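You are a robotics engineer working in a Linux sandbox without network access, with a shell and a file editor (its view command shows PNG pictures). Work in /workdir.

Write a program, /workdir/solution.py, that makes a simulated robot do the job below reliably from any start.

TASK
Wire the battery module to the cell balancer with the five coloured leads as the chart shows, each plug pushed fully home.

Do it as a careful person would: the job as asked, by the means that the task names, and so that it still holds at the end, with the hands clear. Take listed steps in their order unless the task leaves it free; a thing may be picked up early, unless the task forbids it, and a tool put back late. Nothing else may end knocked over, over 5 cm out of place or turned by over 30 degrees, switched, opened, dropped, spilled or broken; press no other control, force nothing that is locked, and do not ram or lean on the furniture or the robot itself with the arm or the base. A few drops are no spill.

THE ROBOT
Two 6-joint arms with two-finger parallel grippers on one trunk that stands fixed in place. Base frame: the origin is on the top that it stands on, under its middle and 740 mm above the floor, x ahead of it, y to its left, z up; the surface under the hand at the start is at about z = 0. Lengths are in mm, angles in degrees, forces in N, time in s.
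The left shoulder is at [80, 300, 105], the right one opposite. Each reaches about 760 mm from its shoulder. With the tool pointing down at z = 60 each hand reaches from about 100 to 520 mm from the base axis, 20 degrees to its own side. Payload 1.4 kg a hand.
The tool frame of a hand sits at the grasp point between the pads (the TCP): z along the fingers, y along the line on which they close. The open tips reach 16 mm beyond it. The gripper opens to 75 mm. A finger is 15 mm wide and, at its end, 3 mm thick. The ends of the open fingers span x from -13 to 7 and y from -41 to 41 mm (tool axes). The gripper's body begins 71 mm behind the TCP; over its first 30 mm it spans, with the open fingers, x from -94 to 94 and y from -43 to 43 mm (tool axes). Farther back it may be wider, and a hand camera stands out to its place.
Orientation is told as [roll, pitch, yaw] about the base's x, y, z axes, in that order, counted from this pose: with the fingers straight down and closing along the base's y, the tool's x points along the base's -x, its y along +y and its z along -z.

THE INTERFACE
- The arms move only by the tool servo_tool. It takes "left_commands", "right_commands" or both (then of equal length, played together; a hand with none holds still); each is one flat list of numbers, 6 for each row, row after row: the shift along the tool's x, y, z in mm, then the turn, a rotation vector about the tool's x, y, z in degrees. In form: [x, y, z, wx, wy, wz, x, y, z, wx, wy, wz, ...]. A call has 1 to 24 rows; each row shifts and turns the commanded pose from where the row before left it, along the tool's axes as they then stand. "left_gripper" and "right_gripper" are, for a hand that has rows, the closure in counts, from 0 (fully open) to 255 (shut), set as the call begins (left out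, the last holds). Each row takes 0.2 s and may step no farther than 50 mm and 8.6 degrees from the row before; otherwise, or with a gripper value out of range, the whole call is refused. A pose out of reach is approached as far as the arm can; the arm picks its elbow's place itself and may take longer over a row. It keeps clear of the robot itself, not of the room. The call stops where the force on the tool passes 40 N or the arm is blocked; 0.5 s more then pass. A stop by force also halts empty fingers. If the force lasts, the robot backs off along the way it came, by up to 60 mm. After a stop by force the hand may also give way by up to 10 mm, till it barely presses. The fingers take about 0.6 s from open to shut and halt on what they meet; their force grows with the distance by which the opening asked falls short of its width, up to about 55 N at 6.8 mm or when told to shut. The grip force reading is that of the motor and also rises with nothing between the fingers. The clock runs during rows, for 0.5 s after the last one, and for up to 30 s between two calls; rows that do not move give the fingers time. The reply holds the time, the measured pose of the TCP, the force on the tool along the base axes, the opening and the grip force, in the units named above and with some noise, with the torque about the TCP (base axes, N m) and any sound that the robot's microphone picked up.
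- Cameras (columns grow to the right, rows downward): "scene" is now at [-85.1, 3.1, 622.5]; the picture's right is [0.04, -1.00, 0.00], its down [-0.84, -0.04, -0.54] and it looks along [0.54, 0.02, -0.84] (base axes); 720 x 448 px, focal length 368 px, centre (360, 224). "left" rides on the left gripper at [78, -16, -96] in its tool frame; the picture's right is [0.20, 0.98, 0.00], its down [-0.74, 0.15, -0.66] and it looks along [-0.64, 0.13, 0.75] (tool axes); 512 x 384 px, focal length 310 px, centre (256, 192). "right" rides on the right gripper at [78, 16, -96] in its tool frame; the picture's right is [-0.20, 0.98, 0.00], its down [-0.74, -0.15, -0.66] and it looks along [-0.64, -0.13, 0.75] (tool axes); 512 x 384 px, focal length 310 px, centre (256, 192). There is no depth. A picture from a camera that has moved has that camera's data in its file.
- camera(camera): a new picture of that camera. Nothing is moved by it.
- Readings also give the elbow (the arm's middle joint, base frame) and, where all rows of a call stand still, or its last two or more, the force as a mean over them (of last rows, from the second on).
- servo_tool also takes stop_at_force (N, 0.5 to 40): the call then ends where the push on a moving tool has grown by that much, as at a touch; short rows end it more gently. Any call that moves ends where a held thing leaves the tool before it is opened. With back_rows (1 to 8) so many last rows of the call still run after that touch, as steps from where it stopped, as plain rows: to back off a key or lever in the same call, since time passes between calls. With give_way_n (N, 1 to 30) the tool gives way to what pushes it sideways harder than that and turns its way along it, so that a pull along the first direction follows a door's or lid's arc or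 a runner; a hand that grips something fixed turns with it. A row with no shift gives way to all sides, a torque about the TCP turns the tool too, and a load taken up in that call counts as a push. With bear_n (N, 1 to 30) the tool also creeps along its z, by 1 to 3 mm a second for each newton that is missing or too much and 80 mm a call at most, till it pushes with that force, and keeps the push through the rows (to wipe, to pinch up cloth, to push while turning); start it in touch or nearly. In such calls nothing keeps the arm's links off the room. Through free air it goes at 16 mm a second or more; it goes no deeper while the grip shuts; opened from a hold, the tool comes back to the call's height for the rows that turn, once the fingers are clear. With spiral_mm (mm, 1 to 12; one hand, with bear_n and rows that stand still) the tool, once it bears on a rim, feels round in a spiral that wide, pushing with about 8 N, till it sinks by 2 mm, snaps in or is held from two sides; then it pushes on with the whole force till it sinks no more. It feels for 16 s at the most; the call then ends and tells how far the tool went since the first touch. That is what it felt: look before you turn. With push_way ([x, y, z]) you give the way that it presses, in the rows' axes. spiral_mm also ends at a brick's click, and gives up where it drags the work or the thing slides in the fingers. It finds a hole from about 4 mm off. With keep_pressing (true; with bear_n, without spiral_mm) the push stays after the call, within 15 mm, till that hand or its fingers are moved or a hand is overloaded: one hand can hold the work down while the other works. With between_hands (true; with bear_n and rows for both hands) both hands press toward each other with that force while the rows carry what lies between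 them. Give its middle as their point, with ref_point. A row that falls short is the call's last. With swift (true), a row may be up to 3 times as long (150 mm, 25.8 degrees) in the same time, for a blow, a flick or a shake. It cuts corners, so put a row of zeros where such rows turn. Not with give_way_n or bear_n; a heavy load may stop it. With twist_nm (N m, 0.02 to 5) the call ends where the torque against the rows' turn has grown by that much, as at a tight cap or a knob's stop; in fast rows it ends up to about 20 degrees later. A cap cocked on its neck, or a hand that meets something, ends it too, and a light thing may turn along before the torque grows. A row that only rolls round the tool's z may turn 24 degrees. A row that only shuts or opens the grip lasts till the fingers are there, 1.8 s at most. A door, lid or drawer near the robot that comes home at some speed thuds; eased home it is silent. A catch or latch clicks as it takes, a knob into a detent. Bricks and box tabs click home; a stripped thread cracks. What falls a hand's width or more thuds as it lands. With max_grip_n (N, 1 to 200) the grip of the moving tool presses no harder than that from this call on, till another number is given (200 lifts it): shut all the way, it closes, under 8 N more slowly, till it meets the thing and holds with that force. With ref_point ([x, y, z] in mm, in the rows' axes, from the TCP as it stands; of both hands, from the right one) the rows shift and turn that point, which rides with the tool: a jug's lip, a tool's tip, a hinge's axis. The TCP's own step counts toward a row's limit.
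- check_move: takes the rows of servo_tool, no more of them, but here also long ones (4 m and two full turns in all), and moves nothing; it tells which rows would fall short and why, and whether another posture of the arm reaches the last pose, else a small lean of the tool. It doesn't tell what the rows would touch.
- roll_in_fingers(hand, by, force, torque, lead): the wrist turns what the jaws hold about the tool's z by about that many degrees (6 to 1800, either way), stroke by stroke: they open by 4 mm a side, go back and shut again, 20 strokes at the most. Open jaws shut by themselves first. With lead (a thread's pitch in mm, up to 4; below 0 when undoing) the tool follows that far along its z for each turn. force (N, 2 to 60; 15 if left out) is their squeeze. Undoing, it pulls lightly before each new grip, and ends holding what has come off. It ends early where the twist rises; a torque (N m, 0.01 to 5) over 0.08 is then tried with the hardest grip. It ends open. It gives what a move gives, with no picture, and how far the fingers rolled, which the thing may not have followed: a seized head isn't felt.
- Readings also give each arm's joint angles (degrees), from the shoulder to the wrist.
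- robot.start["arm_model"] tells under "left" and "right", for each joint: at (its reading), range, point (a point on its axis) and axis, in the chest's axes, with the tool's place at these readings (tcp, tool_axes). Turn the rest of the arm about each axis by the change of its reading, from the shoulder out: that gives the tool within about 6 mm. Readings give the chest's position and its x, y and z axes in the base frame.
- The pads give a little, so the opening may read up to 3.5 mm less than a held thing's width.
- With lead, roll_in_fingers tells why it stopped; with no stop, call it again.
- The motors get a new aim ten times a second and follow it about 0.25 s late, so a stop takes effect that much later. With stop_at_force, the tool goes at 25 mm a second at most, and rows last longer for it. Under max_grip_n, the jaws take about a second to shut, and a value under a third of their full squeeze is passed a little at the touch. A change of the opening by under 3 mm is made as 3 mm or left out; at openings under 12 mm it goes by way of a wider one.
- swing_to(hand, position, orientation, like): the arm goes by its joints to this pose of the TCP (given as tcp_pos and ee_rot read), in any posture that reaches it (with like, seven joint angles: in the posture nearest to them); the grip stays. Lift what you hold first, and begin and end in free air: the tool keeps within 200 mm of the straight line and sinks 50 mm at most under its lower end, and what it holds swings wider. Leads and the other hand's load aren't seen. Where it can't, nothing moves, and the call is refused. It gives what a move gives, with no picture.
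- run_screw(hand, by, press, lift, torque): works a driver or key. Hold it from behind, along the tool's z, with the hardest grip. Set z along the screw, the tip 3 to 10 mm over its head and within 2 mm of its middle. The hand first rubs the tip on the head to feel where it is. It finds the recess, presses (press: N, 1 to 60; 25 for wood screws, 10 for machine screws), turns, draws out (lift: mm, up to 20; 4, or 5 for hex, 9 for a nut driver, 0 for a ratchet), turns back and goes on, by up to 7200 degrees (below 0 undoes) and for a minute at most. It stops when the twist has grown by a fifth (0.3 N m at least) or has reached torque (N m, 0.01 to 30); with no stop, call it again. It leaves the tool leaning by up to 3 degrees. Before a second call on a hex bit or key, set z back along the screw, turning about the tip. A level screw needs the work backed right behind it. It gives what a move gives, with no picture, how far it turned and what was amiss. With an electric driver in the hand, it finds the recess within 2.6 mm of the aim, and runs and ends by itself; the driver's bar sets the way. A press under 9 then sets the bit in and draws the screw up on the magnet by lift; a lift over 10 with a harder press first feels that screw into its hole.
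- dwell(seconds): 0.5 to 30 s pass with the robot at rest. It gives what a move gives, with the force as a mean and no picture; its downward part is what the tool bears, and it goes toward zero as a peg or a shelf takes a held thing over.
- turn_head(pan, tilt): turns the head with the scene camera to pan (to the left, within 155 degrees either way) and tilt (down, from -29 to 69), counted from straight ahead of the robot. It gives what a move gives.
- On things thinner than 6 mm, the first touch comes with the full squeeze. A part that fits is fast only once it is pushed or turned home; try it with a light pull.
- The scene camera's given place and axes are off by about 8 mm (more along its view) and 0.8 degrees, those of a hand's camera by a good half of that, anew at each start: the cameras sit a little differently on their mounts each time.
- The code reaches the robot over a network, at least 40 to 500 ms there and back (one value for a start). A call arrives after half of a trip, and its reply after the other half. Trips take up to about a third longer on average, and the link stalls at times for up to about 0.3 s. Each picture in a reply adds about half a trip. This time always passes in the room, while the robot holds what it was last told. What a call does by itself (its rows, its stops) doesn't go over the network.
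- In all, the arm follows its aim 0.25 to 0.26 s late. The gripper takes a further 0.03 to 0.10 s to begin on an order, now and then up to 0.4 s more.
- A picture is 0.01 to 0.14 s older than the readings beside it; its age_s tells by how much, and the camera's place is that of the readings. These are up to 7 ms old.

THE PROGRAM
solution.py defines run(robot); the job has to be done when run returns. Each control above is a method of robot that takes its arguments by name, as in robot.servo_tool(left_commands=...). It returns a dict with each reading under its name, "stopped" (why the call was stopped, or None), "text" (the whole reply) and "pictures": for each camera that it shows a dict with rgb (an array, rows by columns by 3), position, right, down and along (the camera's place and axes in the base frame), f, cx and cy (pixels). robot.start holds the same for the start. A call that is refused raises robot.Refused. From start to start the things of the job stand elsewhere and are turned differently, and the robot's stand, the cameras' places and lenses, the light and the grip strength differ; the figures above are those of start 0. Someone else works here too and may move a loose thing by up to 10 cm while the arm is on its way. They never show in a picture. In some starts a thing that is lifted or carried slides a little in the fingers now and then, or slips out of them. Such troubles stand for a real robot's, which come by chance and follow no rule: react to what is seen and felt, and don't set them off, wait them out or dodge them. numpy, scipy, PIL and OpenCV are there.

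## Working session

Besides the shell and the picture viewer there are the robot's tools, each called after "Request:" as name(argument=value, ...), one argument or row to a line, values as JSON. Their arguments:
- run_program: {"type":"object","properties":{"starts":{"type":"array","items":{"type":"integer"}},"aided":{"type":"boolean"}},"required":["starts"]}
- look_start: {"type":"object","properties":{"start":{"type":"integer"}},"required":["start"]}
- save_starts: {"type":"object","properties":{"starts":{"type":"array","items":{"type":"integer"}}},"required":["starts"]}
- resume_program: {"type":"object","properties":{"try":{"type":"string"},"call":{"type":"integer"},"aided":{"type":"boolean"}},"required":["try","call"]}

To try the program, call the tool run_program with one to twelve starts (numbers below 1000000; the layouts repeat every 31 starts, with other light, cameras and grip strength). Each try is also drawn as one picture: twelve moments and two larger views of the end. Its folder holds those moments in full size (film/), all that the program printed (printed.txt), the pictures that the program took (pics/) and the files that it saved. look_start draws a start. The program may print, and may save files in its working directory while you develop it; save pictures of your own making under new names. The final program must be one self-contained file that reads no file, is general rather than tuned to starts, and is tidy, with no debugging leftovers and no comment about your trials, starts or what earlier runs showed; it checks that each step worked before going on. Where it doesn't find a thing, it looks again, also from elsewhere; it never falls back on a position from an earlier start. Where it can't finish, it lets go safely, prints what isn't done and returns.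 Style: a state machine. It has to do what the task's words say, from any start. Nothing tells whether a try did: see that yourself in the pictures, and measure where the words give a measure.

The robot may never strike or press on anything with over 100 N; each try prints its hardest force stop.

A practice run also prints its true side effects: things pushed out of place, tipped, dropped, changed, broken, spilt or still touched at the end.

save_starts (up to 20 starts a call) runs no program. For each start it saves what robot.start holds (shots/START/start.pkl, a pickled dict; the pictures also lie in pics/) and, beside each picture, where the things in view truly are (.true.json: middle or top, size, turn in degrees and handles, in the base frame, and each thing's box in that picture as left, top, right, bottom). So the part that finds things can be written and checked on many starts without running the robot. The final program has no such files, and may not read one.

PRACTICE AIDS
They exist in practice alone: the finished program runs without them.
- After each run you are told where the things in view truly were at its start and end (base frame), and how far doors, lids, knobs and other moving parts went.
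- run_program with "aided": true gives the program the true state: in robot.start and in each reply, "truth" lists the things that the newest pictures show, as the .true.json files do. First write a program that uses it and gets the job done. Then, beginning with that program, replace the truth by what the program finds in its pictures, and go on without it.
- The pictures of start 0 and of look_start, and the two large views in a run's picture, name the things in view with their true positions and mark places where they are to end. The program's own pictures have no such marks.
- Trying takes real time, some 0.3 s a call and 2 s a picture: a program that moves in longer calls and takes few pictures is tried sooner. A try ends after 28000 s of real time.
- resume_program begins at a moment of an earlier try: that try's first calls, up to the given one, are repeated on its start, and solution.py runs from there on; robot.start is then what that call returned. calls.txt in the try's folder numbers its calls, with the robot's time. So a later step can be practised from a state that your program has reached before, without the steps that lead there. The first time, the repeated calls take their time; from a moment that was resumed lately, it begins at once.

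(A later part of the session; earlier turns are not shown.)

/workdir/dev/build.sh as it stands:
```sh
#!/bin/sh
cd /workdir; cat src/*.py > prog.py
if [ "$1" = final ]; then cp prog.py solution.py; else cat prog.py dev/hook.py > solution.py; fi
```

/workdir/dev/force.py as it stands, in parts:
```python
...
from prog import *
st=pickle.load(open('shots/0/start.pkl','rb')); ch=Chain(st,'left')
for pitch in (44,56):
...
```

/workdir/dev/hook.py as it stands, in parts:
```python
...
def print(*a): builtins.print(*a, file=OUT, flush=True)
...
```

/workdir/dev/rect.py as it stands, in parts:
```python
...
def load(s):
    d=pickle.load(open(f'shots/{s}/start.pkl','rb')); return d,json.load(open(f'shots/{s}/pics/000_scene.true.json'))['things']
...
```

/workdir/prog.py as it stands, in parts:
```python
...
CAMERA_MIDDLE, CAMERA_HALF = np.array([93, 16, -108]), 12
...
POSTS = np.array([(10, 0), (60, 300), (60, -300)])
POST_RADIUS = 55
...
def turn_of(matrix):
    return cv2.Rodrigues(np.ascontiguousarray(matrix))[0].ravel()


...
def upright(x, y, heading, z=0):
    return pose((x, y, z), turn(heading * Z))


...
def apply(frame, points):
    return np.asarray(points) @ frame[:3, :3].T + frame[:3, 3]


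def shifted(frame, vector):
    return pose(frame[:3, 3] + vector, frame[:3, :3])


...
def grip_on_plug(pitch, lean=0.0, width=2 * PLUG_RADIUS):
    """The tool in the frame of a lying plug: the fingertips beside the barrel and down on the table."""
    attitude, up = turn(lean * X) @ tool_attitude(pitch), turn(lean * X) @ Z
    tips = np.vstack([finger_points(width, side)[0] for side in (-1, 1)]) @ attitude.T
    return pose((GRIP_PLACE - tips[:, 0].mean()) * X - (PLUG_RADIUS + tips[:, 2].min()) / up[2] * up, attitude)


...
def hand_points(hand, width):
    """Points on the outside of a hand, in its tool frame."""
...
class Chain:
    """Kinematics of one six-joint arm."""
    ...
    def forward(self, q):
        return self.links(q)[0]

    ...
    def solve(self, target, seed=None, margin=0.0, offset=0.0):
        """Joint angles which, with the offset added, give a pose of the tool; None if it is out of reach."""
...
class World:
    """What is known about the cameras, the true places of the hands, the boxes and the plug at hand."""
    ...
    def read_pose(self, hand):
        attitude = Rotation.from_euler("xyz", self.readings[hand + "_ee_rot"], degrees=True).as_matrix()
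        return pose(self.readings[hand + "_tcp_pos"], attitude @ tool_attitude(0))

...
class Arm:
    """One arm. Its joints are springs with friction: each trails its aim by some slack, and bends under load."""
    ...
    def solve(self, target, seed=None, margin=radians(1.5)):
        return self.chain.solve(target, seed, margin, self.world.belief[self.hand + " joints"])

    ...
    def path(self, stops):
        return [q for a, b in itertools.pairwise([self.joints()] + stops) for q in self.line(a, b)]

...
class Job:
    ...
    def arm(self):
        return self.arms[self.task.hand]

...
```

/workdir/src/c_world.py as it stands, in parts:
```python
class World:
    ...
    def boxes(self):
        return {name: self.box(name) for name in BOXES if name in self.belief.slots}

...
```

```bash
cd /workdir; for s in 1 0 5; do echo "## $s"; grep -E "TASK|heard|push \[|!!" runs/011_start$s/out.txt | sed -E 's/ bel .*true/ T/; s/ +/ /g; s/bend.*\]//' | cut -c1-130 | awk '/TASK/{print; next} /heard|!!/{print; next} {print}' | tail -n +$([ $s = 1 ] && echo 24 || echo 1) | head -32; done
```

```text
## 1
 == TASK white (277.5 -180.4 6.0 h15) right balancer lean -30 cost 1555
 !! head pan, tilt: [-0.1, 57.0]
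 push [15. -0.4 0. ] tip [18.2 -6.8 2.8] F [-19.1, -4.1, 0.1]  T (415.5 -104.8 40.0 h1) tilt 90
 push [18. -0.5 0. ] tip [18.8 -7.2 3.4] F [-23.4, -7.5, -1.3]  T (415.5 -104.8 40.0 h1) tilt 90
 heard snap
 push [21. -0.6 0. ] tip [22.2 -7.6 4.5] F [-18.4, -0.8, -3.1]  T (418.5 -103.8 40.0 h1) tilt 90
 == TASK white (273.9 -70.1 6.0 h45) right module lean 0 cost 841
 heard snap
 push [15. -0.2 0. ] tip [21.8 -8. 1.7] F [-19.2, -7.2, -0.8]  T (446.5 113.2 40.0 h1) tilt 90
## 0
 == TASK black (282.0 90.0 6.0 h0) left balancer lean 0 cost 939
 push [15. 0. 0.] tip [11.5 3.2 3.5] F [-22.5, 6.0, 0.5]  T (351.5 -19.3 44.0 h-2) tilt 89
 push [18. 0. 0.] tip [12.2 3.6 3.8] F [-24.9, 6.2, 2.3]  T (351.5 -19.3 44.0 h-2) tilt 89
 push [21. 0. 0.] tip [12.7 4. 3.9] F [-27.3, 5.2, 1.5]  T (351.5 -19.3 44.0 h-2) tilt 89
 push [24. 0. 0.] tip [13.8 4.7 4.4] F [-29.8, 4.8, 1.5]  T (351.5 -18.3 44.0 h-2) tilt 89
 push [27. 0. 0.] tip [14.2 5.2 4.6] F [-33.3, 5.6, 2.0]  T (351.5 -19.3 44.0 h-2) tilt 89
 push [30. 0. 0.] tip [15. 6. 4.2] F [-35.0, 5.8, 1.3]  T (351.5 -19.5 43.0 h-3) tilt 91
 push [33. 0. 0.] tip [15.8 6.4 3.9] F [-36.5, 0.5, 2.7]  T (351.5 -18.5 42.0 h-3) tilt 92
 push [0. 0. 0.] tip [11.9 -0.5 -3. ] F [-2.8, 2.7, 0.3]  T (356.5 -19.3 39.0 h-2) tilt 92
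 heard snap
 push [33. 0. 0.] tip [33. 6.3 3.5] F [-27.7, -1.0, -2.0]  T (369.5 -20.0 40.0 h0) tilt 89
## 5
 == TASK black (362.1 123.0 6.0 h-30) left module lean 30 cost 866
 push [15. 1. 0.] tip [11.4 1.1 5.1] F [-25.2, 4.0, 1.4]  T (386.5 147.2 46.0 h1) tilt 88
 push [18. 1.2 0. ] tip [11.8 1.6 5.7] F [-25.0, -0.5, 2.8]  T (386.5 147.2 46.0 h1) tilt 88
 push [21. 1.4 0. ] tip [12.2 1.8 5.9] F [-26.4, -1.3, 3.7]  T (386.5 147.2 46.0 h1) tilt 88
 push [23.9 1.6 0. ] tip [12.7 2.5 6.3] F [-29.9, -1.2, 3.1]  T (386.5 147.2 45.0 h1) tilt 88
 push [26.9 1.8 0. ] tip [13.3 3.7 6. ] F [-33.0, 1.0, 1.9]  T (386.5 147.0 45.0 h0) tilt 89
 push [29.9 2. 0. ] tip [14.1 3.9 5.7] F [-34.8, -0.4, 2.3]  T (386.5 148.0 44.0 h0) tilt 90
 push [32.9 2.2 0. ] tip [18.5 5.6 5.9] F [-34.9, 1.8, 0.4]  T (388.5 149.2 44.0 h1) tilt 92
 push [0. 0. 0.] tip [14.1 0. -0.6] F [-4.8, 3.1, 0.3]  T (388.5 148.2 42.0 h1) tilt 92
 push [32.9 2.2 0. ] tip [19.5 4.7 4.3] F [-31.3, -1.0, 0.4]  T (388.5 148.0 42.0 h0) tilt 92
 !! stop stopped in row 1 (left hand): the arm was blocked; the commanded pose is now the measured one
 push [0. 0. 0.] tip [ 0.3 13.8 -8.4] F [-0.9, 0.1, 0.4]  T (373.5 159.7 37.0 h-2) tilt 87
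 !! stop stopped in row 7 (left hand): the arm was blocked; the commanded pose is now the measured one
 push [35.9 2.4 -5. ] tip [14.2 16. -8.7] F [-1.1, -0.3, -0.2]  T (382.5 163.0 33.0 h0) tilt 98
 push [0. 0. 0.] tip [24.7 4.4 0.8] F [-3.3, 3.7, -1.3]  T (394.5 154.5 39.0 h3) tilt 102
 push [35.9 2.4 -3. ] tip [43.6 10.1 12.7] F [-24.1, 0.9, -2.3]  T (404.4 154.3 44.0 h8) tilt 93
 push [0. 0. 0.] tip [35.8 -2.9 13.3] F [1.5, -0.3, 0.0]  T (399.2 146.5 52.0 h15) tilt 78
 push [35.9 2.4 3. ] tip [57.7 7.2 42.9] F [-19.5, -4.7, -5.3]  T (418.0 151.1 70.0 h19) tilt 86
 == TASK black (326.9 58.6 6.0 h-23) right module lean 15 cost 983
 heard snap
 push [14.8 -2.4 0. ] tip [25.5 -7.1 1.4] F [-12.7, 6.2, 0.3]  T (441.4 171.5 40.0 h-9) tilt 91
```

```bash
cd /workdir; cat dev/layouts.py | head -40; cat dev/fake.py | head -70; python3 -c "
import pickle; b=pickle.load(open('tmp/boxes.pkl','rb')); print(type(b), b[0] if not isinstance(b,dict) else list(b.items())[:2])"
```

```text
import sys,pickle,json; sys.path.insert(0,'.')
from prog import *; from tools_m import montage
B=pickle.load(open('tmp/boxes.pkl','rb')); ims=[]
COL=dict(black=(0,0,0),white=(255,255,255),yellow=(0,220,255),blue=(255,80,0),red=(0,0,255))
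def px(p): return (int(250-p[1]*.5),int(340-p[0]*.5))
for s in range(31):
    im=np.full((340,500,3),(110,150,90),np.uint8); T=json.load(open(f'shots/{s}/pics/000_scene.true.json'))['things']
    for n,F in zip(BOXES,B[s]):
        b=BOXES[n]; cv2.fillConvexPoly(im,np.array([px(p) for p in apply(F,[(0,-b.width/2,0),(0,b.width/2,0),(b.depth,b.width/2,0),(b.depth,-b.width/2,0)])]),(180,180,180) if n=='module' else (70,70,70))
        for r in range(5): cv2.circle(im,px((F@socket_in_box(r))[:3,3]),3,COL[COLOURS[r]],-1)
    for t in T:
        c=t['name'].split()[0]
        if 'plug' in t['name']:
            g=upright(*t['centre'][:2],radians(t['yaw']+90),6)@pose((9.5,0,0))
            cv2.line(im,px(apply(g,(0,0,0))),px(apply(g,(-28,0,0))),COL[c],5); cv2.line(im,px(apply(g,(18,0,0))),px(apply(g,(0,0,0))),COL[c],1)
        elif 'lead' in t['name']: cv2.circle(im,px(t['centre']),3,COL[c],1)
    for p in((80,300),(80,-300)): cv2.circle(im,px(p),20,(50,50,50),2)
    cv2.circle(im,px((10,0)),25,(50,50,50),2)
    ims.append(im)
montage(ims[:16],4,'tmp/a.png',.9,list(range(16))); montage(ims[16:],4,'tmp/b.png',.9,list(range(16,31)))
# crude kinematic stand-in, only to catch coding errors before a real run
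import sys,pickle,os; sys.path.insert(0,'.'); os.environ['OUTF']='/dev/stdout'
import solution as S; from solution import *
class Fake:
    class Refused(Exception): pass
    def __init__(s,n):
        s.start=pickle.load(open(f'shots/{n}/start.pkl','rb')); s.r=dict(s.start); s.w=World(s); s.T={h:s.w.read_pose(h) for h in HANDS}
    def servo_tool(s,**k):
        for h in HANDS:
            for row in np.reshape(k.get(h+'_commands',[]),(-1,6)):
                assert norm(row[:3])<50 and norm(row[3:])<8.6
                s.T[h]=s.T[h]@nudge(np.r_[row[:3],radians(row[3:])])
                q=s.w.chains[h].solve(s.T[h],radians(s.r[h+'_joint angles'])[Chain.JOINTS]); assert q is not None
                s.r[h+'_joint angles']=np.insert(np.degrees(q),2,0)
            s.r[h+'_tcp_pos']=s.T[h][:3,3]; s.r[h+'_ee_rot']=Rotation.from_matrix(s.T[h][:3,:3]@tool_attitude(0)).as_euler('xyz',degrees=True)
            if h+'_gripper' in k: s.r[h+'_width']=max(10.6,74.9-k[h+'_gripper']/3.39)
        return dict(s.r)
    def turn_head(s,**k): return dict(s.r)
    def camera(s,camera): return dict(text='',pictures=s.start['pictures'])
Job.MOST_SETBACKS=2
S.run(Fake(int(sys.argv[1])))
<class 'dict'> [(0, (array([[ 9.98629535e-01,  5.23359562e-02,  0.00000000e+00,
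         3.95592506e+02],
       [-5.23359562e-02,  9.98629535e-01,  0.00000000e+00,
         1.25532677e+02],
       [ 0.00000000e+00,  0.00000000e+00,  1.00000000e+00,
         0.00000000e+00],
       [ 0.00000000e+00,  0.00000000e+00,  0.00000000e+00,
         1.00000000e+00]]), array([[ 9.99962634e-01,  8.64472158e-03,  0.00000000e+00,
         3.68482694e+02],
       [-8.64472158e-03,  9.99962634e-01,  0.00000000e+00,
        -8.83667953e+01],
       [ 0.00000000e+00,  0.00000000e+00,  1.00000000e+00,
         0.00000000e+00],
       [ 0.00000000e+00,  0.00000000e+00,  0.00000000e+00,
         1.00000000e+00]]))), (1, (array([[ 9.99847695e-01, -1.74524064e-02,  0.00000000e+00,
         4.46510281e+02],
       [ 1.74524064e-02,  9.99847695e-01,  0.00000000e+00,
         7.78219626e+01],
       [ 0.00000000e+00,  0.00000000e+00,  1.00000000e+00,
         0.00000000e+00],
       [ 0.00000000e+00,  0.00000000e+00,  0.00000000e+00,
         1.00000000e+00]]), array([[ 9.99993894e-01, -3.49444651e-03,  0.00000000e+00,
         4.21084328e+02],
       [ 3.49444651e-03,  9.99993894e-01,  0.00000000e+00,
        -1.39315446e+02],
       [ 0.00000000e+00,  0.00000000e+00,  1.00000000e+00,
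         0.00000000e+00],
       [ 0.00000000e+00,  0.00000000e+00,  0.00000000e+00,
         1.00000000e+00]])))]
```

```bash
cd /workdir
python3 dev/layouts.py && echo ok
```

```text
ok
```

View /workdir/tmp/a.png

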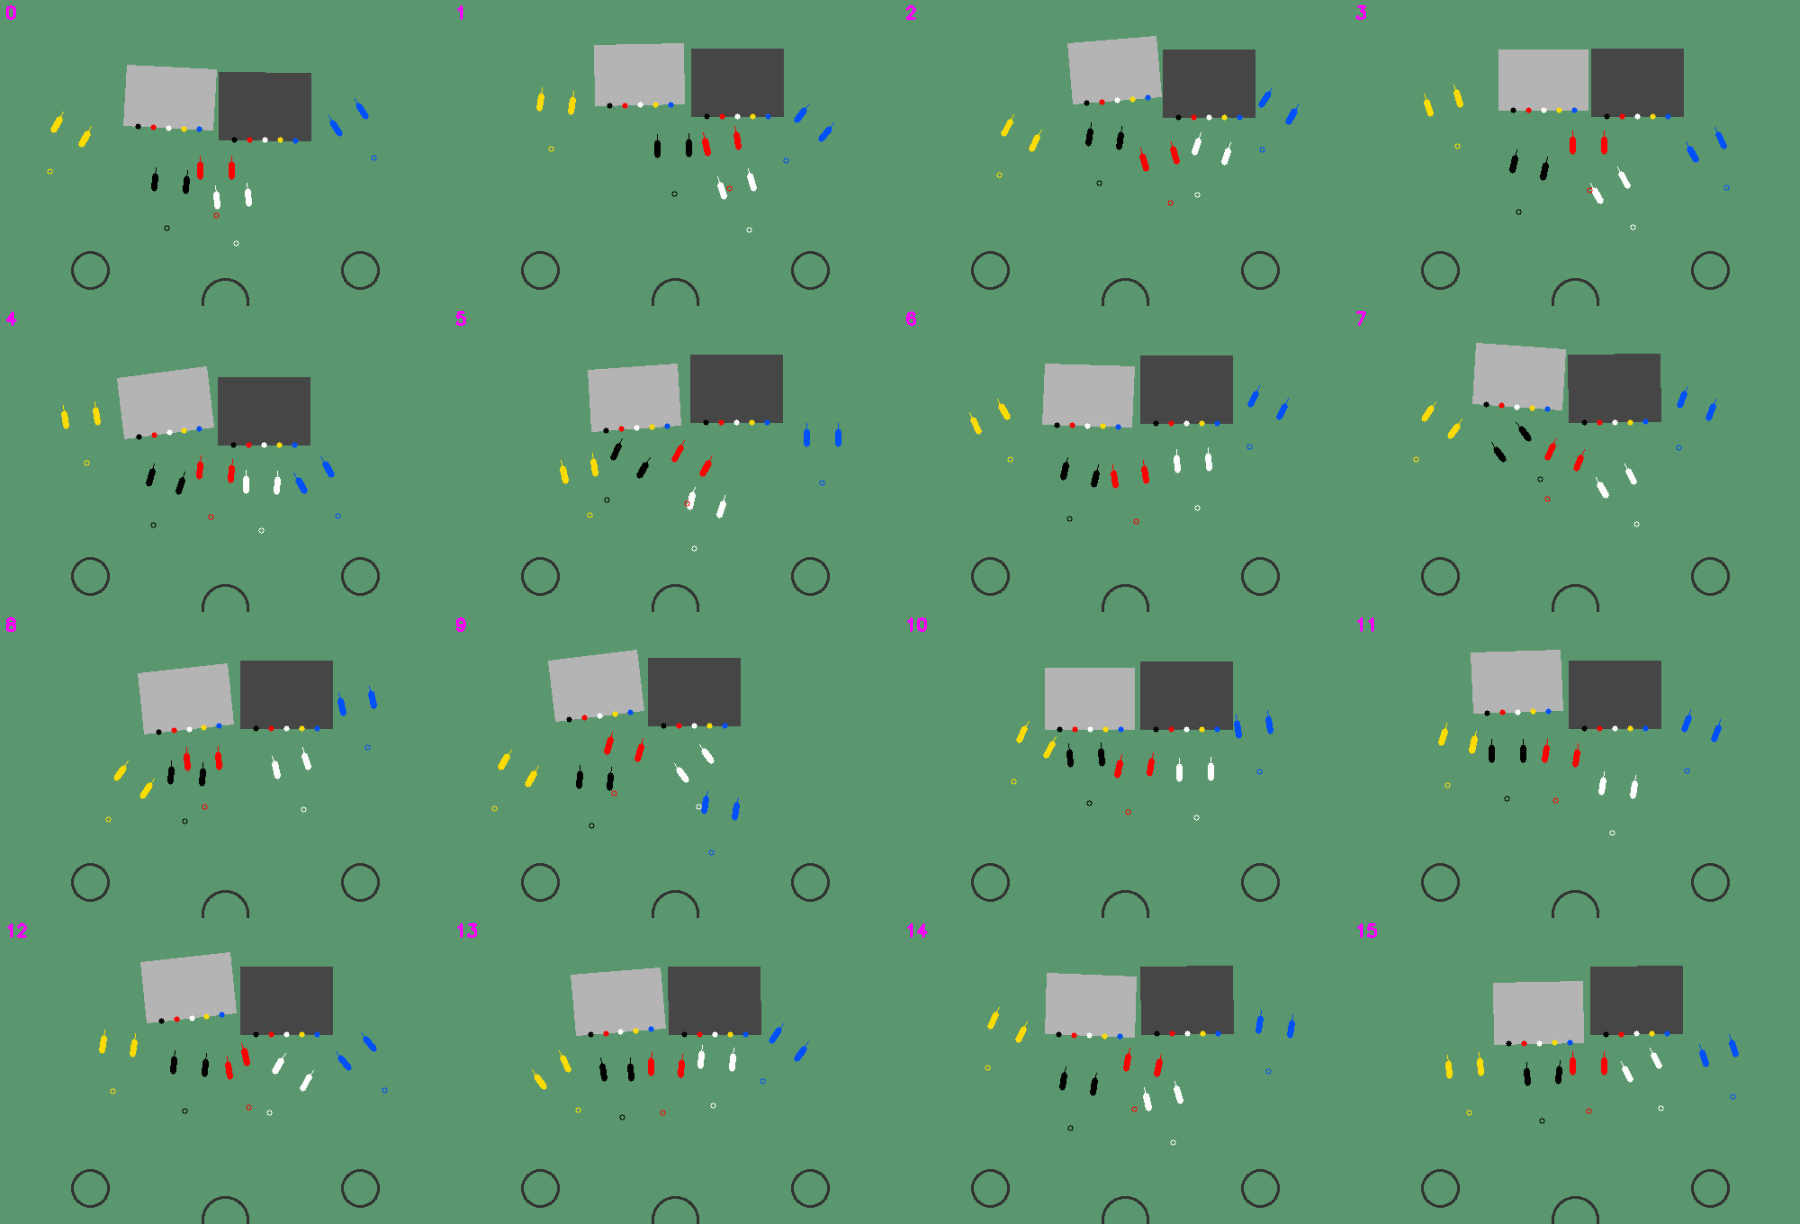

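View /workdir/tmp/b.png

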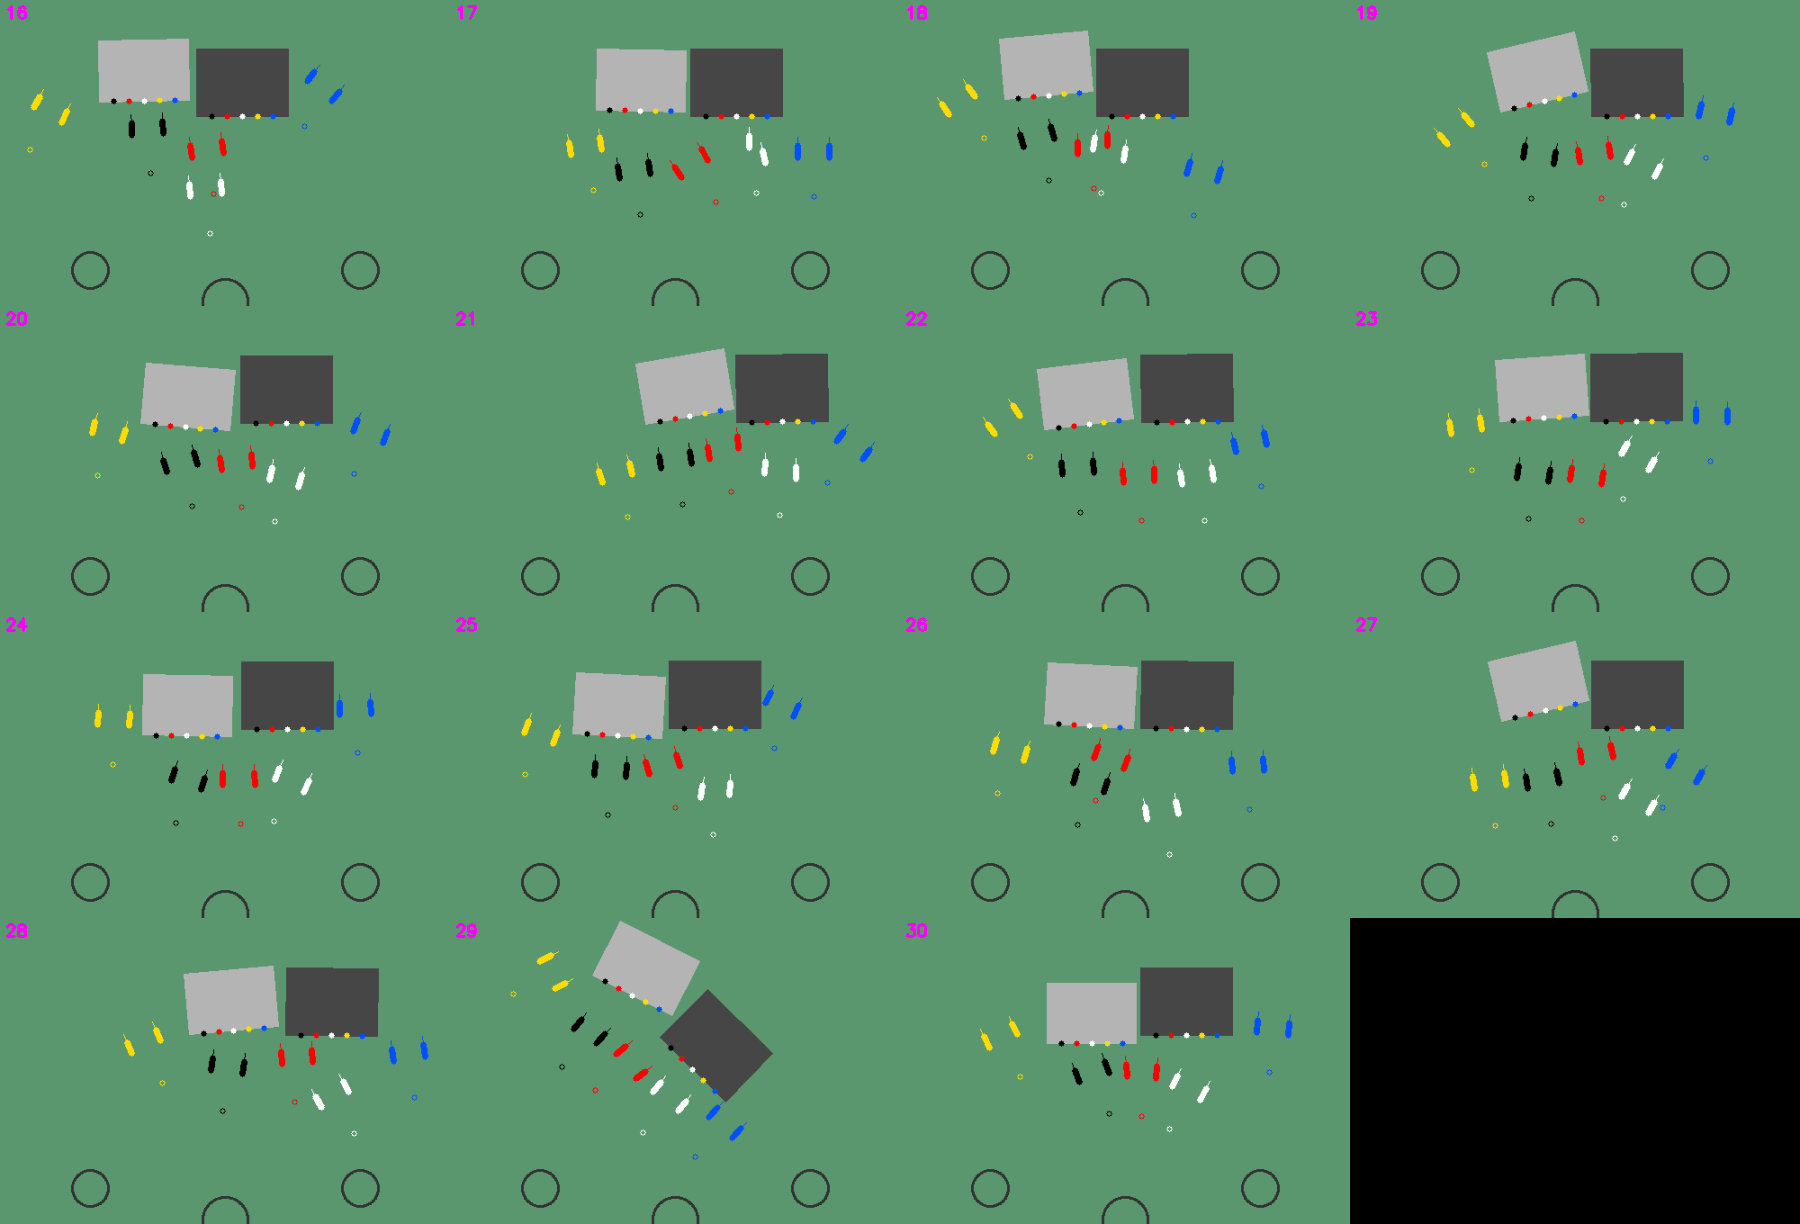

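```bash
cd /workdir; python3 - <<'E'
import pickle,numpy as np
L=pickle.load(open('/workdir/runs/011_start1/log.pkl','rb'))
for i,(n,k,r) in enumerate(L):
    if 'short' in r.get('text','') or 'out of reach' in r.get('text',''): print(i,r['text'][:700]); print(r['right_joint angles'])
print(L[0][2]['arm_model']['left']['range']); print(list(L[40][2].keys()))
L=pickle.load(open('/workdir/runs/011_start3/log.pkl','rb')); print(L[26][2]['text'][:400])
for i in range(24,31): print(i,L[i][0],L[i][2].get('left_width'),[ (t['centre'],t['yaw'],t['tilt']) for t in L[i][2].get('truth',[]) if t['name']=='black banana plug'])
E
grep -n -B3 -A6 "head pan" runs/011_start1/out.txt | cut -c1-170; tail -32 runs/011_start1/out.txt | grep -E "TASK|^[a-z_]+: |plugs" | cut -c1-200
```

```text
152 time: 254.6
left_tcp_pos: [182.3, 495.3, 168.0]
left_ee_rot: [1.4, -23.2, 52.9]
left_contact_force: [-0.7, -0.2, -0.9]
left_wrist_torque: [-0.01, -0.02, -0.02]
left_width: 23.0
left_finger_force: 0.1
left_joint angles: [-57.5, -20.1, 0.0, 111.7, 65.2, 89.6, -4.2]
left_elbow: [22.0, 239.9, 352.9]
right_tcp_pos: [241.7, -161.2, 32.1]
right_ee_rot: [-11.0, -47.6, 24.3]
right_contact_force: [1.6, 4.0, -0.3]
right_wrist_torque: [0.1, -0.02, 0.02]
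right_width: 10.9
right_finger_force: 59.1
right_joint angles: [56.7, -32.8, 0.0, 158.3, 17.0, 123.4, 25.7]
right_elbow: [-8.0, -402.9, 326.9]
right hand out of reach, approached as far as the arm can: row 2 (row 2: the arm would meet the robot's body; s
[56.7, -32.8, 0.0, 158.3, 17.0, 123.4, 25.7]
[[-148.0, 173.0], [-88.0, 118.0], [0.0, 0.0], [2.0, 175.0], [-88.0, 88.0], [2.0, 178.0], [-118.0, 118.0]]
['stopped', 'text', 'time', 'left_tcp_pos', 'left_ee_rot', 'left_contact_force', 'left_mean force', 'left_wrist_torque', 'left_width', 'left_finger_force', 'left_joint angles', 'left_elbow', 'right_tcp_pos', 'right_ee_rot', 'right_contact_force', 'right_mean force', 'right_wrist_torque', 'right_width', 'right_finger_force', 'right_joint angles', 'right_elbow', "left joints allow a turn about the tool's z of", 'chest position', 'chest axes', 'head pan, tilt', 'truth', 'pictures']
time: 59.9
left_tcp_pos: [272.4, 68.6, 86.3]
left_ee_rot: [-2.5, -46.4, -12.7]
left_contact_force: [0.1, 0.0, -0.1]
left_wrist_torque: [0.02, -0.03, -0.04]
left_width: 0.0
left_finger_force: 37.1
left_joint angles: [58.3, -14.9, 0.0, 134.5, 22.4, 119.1, 34.3]
left_elbow: [35.0, 340.8, 360.1]
right_tcp_pos: [186.7, -496.8, 165.3]
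right_ee_rot: [-1.4, -24.2, -54.0]
right_contact_force: [0.1, -0.7, -
24 servo_tool 23.0 [([320.0, 135.0, 6.0], -103.0, 90), ([304.0, 67.0, 6.0], -103.0, 90)]
25 servo_tool 10.9 [([320.0, 135.0, 6.0], -103.0, 90), ([304.0, 69.0, 6.0], -104.0, 90)]
26 servo_tool 0.0 [([320.0, 135.0, 6.0], -103.0, 90), ([293.0, 72.0, 6.0], -105.0, 90)]
27 servo_tool 0.0 [([320.0, 135.0, 6.0], -103.0, 90), ([293.0, 72.0, 6.0], -105.0, 90)]
28 servo_tool 23.0 [([320.0, 135.0, 6.0], -103.0, 90), ([293.0, 72.0, 6.0], -105.0, 90)]
29 servo_tool 23.0 [([320.0, 135.0, 6.0], -103.0, 90), ([293.0, 72.0, 6.0], -105.0, 90)]
30 servo_tool 23.0 [([320.0, 135.0, 6.0], -103.0, 90), ([293.0, 72.0, 6.0], -105.0, 90)]
230-      move n=2 at [ 250.5 -181.9   20.1] err [-0.5 -1.6  6.7] dq [ 0.4 -1.2 -1.   2.5  0.7 -0. ] 
231-     bel (276.4 -175.1 11.3 h14) true (289.1 -165.2 6.0 h17) tilt 90 w 10.9 [0. 0. 0.] [0. 0.]
232-[151] t=253.6 carry
233:      !! head pan, tilt: [-0.1, 57.0]
234-      move n=6 at [ 239.7 -184.6   24.5] err [  6.4  -0.6 -63.5] dq [ -1.8   5.3  13.2 -19.9  -0.7  -2. ] 
235-      move n=6 at [ 342.  -116.3   70.8] err [ -2.6  -4.8 -11.8] dq [-0.2  0.9  1.6 -1.  -0.1  0. ] tip [-24.7  -5.2  23.1]
236-      fit[154] plug n=37 hits=0.68 ok d=[ 0.3 -0.2 -3.7] [-0.   0.8  0.1]
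237-      fit[154] balancer n=149 hits=0.74 ok d=[-0.2  1.7 -0. ] [0.3 0.1 0.1]
238-     bel (365.7 -125.1 59.6 h-2) true (376.5 -112.0 60.0 h0) tilt 88 w 10.9 [ 0.2 -0.1 -3.5] [0.8 0.1]
239-[154] t=256.6 enter
let_go: there is no clear way
recover: there is no clear way
```

```bash
cd /workdir; python3 - <<'E'
import pickle
L=pickle.load(open('/workdir/runs/011_start1/log.pkl','rb'))
print(L[152][2]['text'][590:])
E
cat > dev/probe.py <<'E'

def run(robot):
    import pickle
    w=World(robot); arm=Arm(w,'right'); here=w.read_pose('right'); res=[]
    def row(a,b):
        s=inv(a)@b; return list(s[:3,3])+list(np.degrees(turn_of(s[:3,:3])))
    for pitch in (44,10):
      for h in (-40,0,30,60,90):
        for x in range(130,331,40):
            for y in range(-420,141,56):
                T=upright(x,y,radians(h),6)@grip_on_plug(radians(pitch)); q=arm.solve(T)
                if q is None: continue
                P=apply(T,hand_points('right',23)); g=norm(P[:,None,:2]-POSTS,axis=-1).min()-POST_RADIUS
                if g>90 or g<-15: continue
                mid=shifted(T,np.array([60,0,80.])); 
                try: t=robot.check_move(right_commands=[float(v) for v in row(here,mid)+row(mid,T)])['text']
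                except robot.Refused as e: t='REF '+str(e)
                res.append((pitch,h,x,y,q,g,t))
    pickle.dump(res,open('res.pkl','wb')); print(len(res))
E
sh dev/build.sh; cat prog.py dev/probe.py > solution.py
```

```text
ight hand out of reach, approached as far as the arm can: row 2 (row 2: the arm would meet the robot's body; short by 7.0 mm and 0.0 degrees)
right joints allow a turn about the tool's z of: [100.0, 0.0]
chest position: [-0.0, -0.1, 105.2]
chest axes: [[1.0, 0.0, 0.0], [0.0, 1.0, 0.0], [0.0, 0.0, 1.0]]
head pan, tilt: [-0.1, 57.0]
```

Request:
run_program(
  starts=[0],
  aided=true,
)

```text
start 0: the program ran to its end; ended at 54 s after 291 calls; force stops 0; side effects: none; picture: runs/012_start0/film.png
truly, at the start (base frame, mm): black balance lead middle [173.0, 129.0, 2.0]; black banana plug middle [279.0, 155.0, 6.0], turned -95.0 degrees; black banana plug middle [274.0, 86.0, 6.0], turned -95.0 degrees; white balance lead middle [139.0, -25.0, 4.0]; white banana plug middle [240.0, 18.0, 6.0], turned -85.0 degrees; white banana plug middle [246.0, -51.0, 6.0], turned -85.0 degrees; yellow balance lead middle [299.0, 389.0, 2.0]; yellow banana plug middle [407.0, 372.0, 6.0], turned -117.0 degrees; yellow banana plug middle [375.0, 310.0, 6.0], turned -117.0 degrees; blue balance lead middle [330.0, -330.0, 2.0]; blue banana plug middle [399.0, -245.0, 6.0], turned -57.0 degrees; blue banana plug middle [437.0, -303.0, 6.0], turned -57.0 degrees; red balance lead middle [201.0, 20.0, 2.0]; red banana plug middle [305.0, 55.0, 6.0], turned -90.0 degrees; red banana plug middle [305.0, -15.0, 6.0], turned -90.0 degrees; tapped module middle [463.0, 122.0, 57.0], turned -93.0 degrees
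truly, at the end (base frame, mm): black balance lead middle [173.0, 129.0, 2.0]; black banana plug middle [279.0, 155.0, 6.0], turned -95.0 degrees; black banana plug middle [274.0, 86.0, 6.0], turned -95.0 degrees; white balance lead middle [139.0, -25.0, 4.0]; white banana plug middle [240.0, 18.0, 6.0], turned -85.0 degrees; white banana plug middle [246.0, -51.0, 6.0], turned -85.0 degrees; yellow balance lead middle [299.0, 389.0, 2.0]; yellow banana plug middle [407.0, 372.0, 6.0], turned -117.0 degrees; yellow banana plug middle [375.0, 310.0, 6.0], turned -117.0 degrees; blue balance lead middle [330.0, -330.0, 2.0]; blue banana plug middle [399.0, -245.0, 6.0], turned -57.0 degrees; blue banana plug middle [437.0, -303.0, 6.0], turned -57.0 degrees; red balance lead middle [201.0, 20.0, 2.0]; red banana plug middle [305.0, 55.0, 6.0], turned -90.0 degrees; red banana plug middle [305.0, -15.0, 6.0], turned -90.0 degrees; tapped module middle [463.0, 122.0, 57.0], turned -93.0 degrees
291
```

```bash
cd /workdir; cat > dev/probe_an.py <<'E'
import pickle,sys; sys.path.insert(0,'.')
from prog import *
import collections,re
R=pickle.load(open('runs/012_start0/res.pkl','rb'))
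print(collections.Counter(re.sub(r'[-0-9.]+','#',r[-1])[:150] for r in R).most_common(5))
st=pickle.load(open('shots/0/start.pkl','rb')); ch=Chain(st,'right'); print(ch.points[:2])
for pitch in (44,10):
  for h in (-40,0,30,60,90):
    s=''
    for p,hh,x,y,q,g,t in R:
        if (p,hh)!=(pitch,h): continue
        T=ch.forward(q); cam=apply(T,CAMERA_MIDDLE); bad='row 2' in t and 'meet' in t
        if bad or g<45: s+=f"{'X' if bad else 'o'}({cam[0]:.0f},{cam[1]:.0f};{g:.0f}) "
    print(pitch,h,s)
E
python3 dev/probe_an.py
```

```text
[('every row is in reach', 251), ("right hand would fall short: row # (row #: the arm would meet the robot's body; short by # mm and # degrees; no clear posture reaches the last pose fr", 33), ('right hand would fall short: row # (row #: joint # at its end (# is at the shoulder); short by # mm and # degrees; another posture of the arm reaches ', 4), ('right hand would fall short: row #, # (row #: joint # at its end (# is at the shoulder); short by # mm and # degrees; another posture of the arm reach', 3)]
[[  59.7 -300.    64.2]
 [  79.7 -299.8  105.1]]
44 -40 X(93,-189;-6) o(93,-133;35) o(93,-77;35) o(133,-189;21) o(133,-21;28) o(133,35;13) o(173,-301;9) o(173,-245;9) 
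44 0 X(44,-404;25) X(44,-180;9) o(44,-68;-10) o(44,100;-10) X(84,-404;25) X(84,-180;9) o(84,-68;10) o(84,-12;-5) o(84,44;-5) o(84,100;10) o(124,-404;34) o(124,-348;-10) o(124,-180;20) o(124,-68;44) o(124,-12;34) o(124,44;34) o(124,100;44) o(164,-348;27) o(164,-292;24) o(164,-236;24) 
44 30 X(18,-209;-10) o(18,-153;38) o(18,-97;8) o(59,-433;32) X(58,-377;-13) o(58,-153;31) o(58,-97;29) o(58,71;0) X(98,-377;7) X(98,-209;-2) o(98,-153;41) o(98,-41;8) o(98,15;4) o(98,71;31) o(138,-377;27) o(138,-321;-9) o(138,-265;7) o(138,-209;34) o(138,-41;45) o(138,15;42) o(178,-321;30) o(178,-265;39) 
44 60 o(33,-164;20) X(73,-220;-3) o(73,-164;44) o(73,-108;27) o(73,-52;2) o(113,-444;36) X(113,-388;8) X(113,-220;18) o(113,-52;37) o(113,4;15) o(153,-332;18) o(153,-276;6) o(153,-219;37) 
44 90 o(114,-194;28) o(114,-138;22) o(114,-82;22) o(114,-26;25) o(154,-362;12) o(154,-306;15) o(154,-250;19) 
10 -40 X(43,-102;27) o(43,-46;-14) X(83,-158;9) o(83,-46;16) o(83,10;0) o(83,66;10) o(83,122;30) X(123,-326;-3) o(123,-270;-2) o(123,-214;3) o(123,-158;38) o(123,10;40) o(123,234;22) o(163,-326;33) o(163,-270;35) o(163,-214;42) 
10 0 X(3,-404;24) X(3,-180;8) o(3,-68;-2) o(3,100;-2) o(43,-404;27) o(43,-180;12) o(43,-68;4) o(43,100;27) o(83,-404;37) X(83,-236;-2) o(83,-180;32) o(83,-68;26) o(83,-12;4) o(83,44;12) o(123,-348;6) X(123,-292;-6) o(123,-236;16) o(123,-12;44) o(163,-348;41) o(163,-292;34) 
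10 30 X(12,-470;41) X(12,-414;-8) o(12,-190;26) o(12,-134;35) o(12,-78;-11) o(12,90;18) X(52,-414;13) o(52,-190;39) o(52,-78;17) o(52,90;26) o(92,-414;36) X(92,-358;-1) X(92,-246;-10) o(92,-190;41) o(92,-78;43) o(92,-22;11) o(92,34;19) o(132,-358;21) X(132,-302;-1) o(132,-246;20) o(172,-302;39) 
10 60 X(52,-466;-5) o(52,-186;41) o(52,-130;20) o(52,-74;-5) o(52,38;-15) X(92,-466;29) X(92,-410;1) X(92,-242;-1) o(92,-74;31) o(92,-18;15) o(92,38;17) o(132,-410;37) o(132,-354;16) X(132,-298;0) o(132,-242;21) o(172,-298;40) 
10 90 X(114,-267;-9) o(114,-211;25) o(114,-155;22) o(114,-99;22) o(114,-43;25) o(114,13;37) X(154,-435;12) X(154,-379;12) o(154,-323;16) o(154,-267;29) 
```

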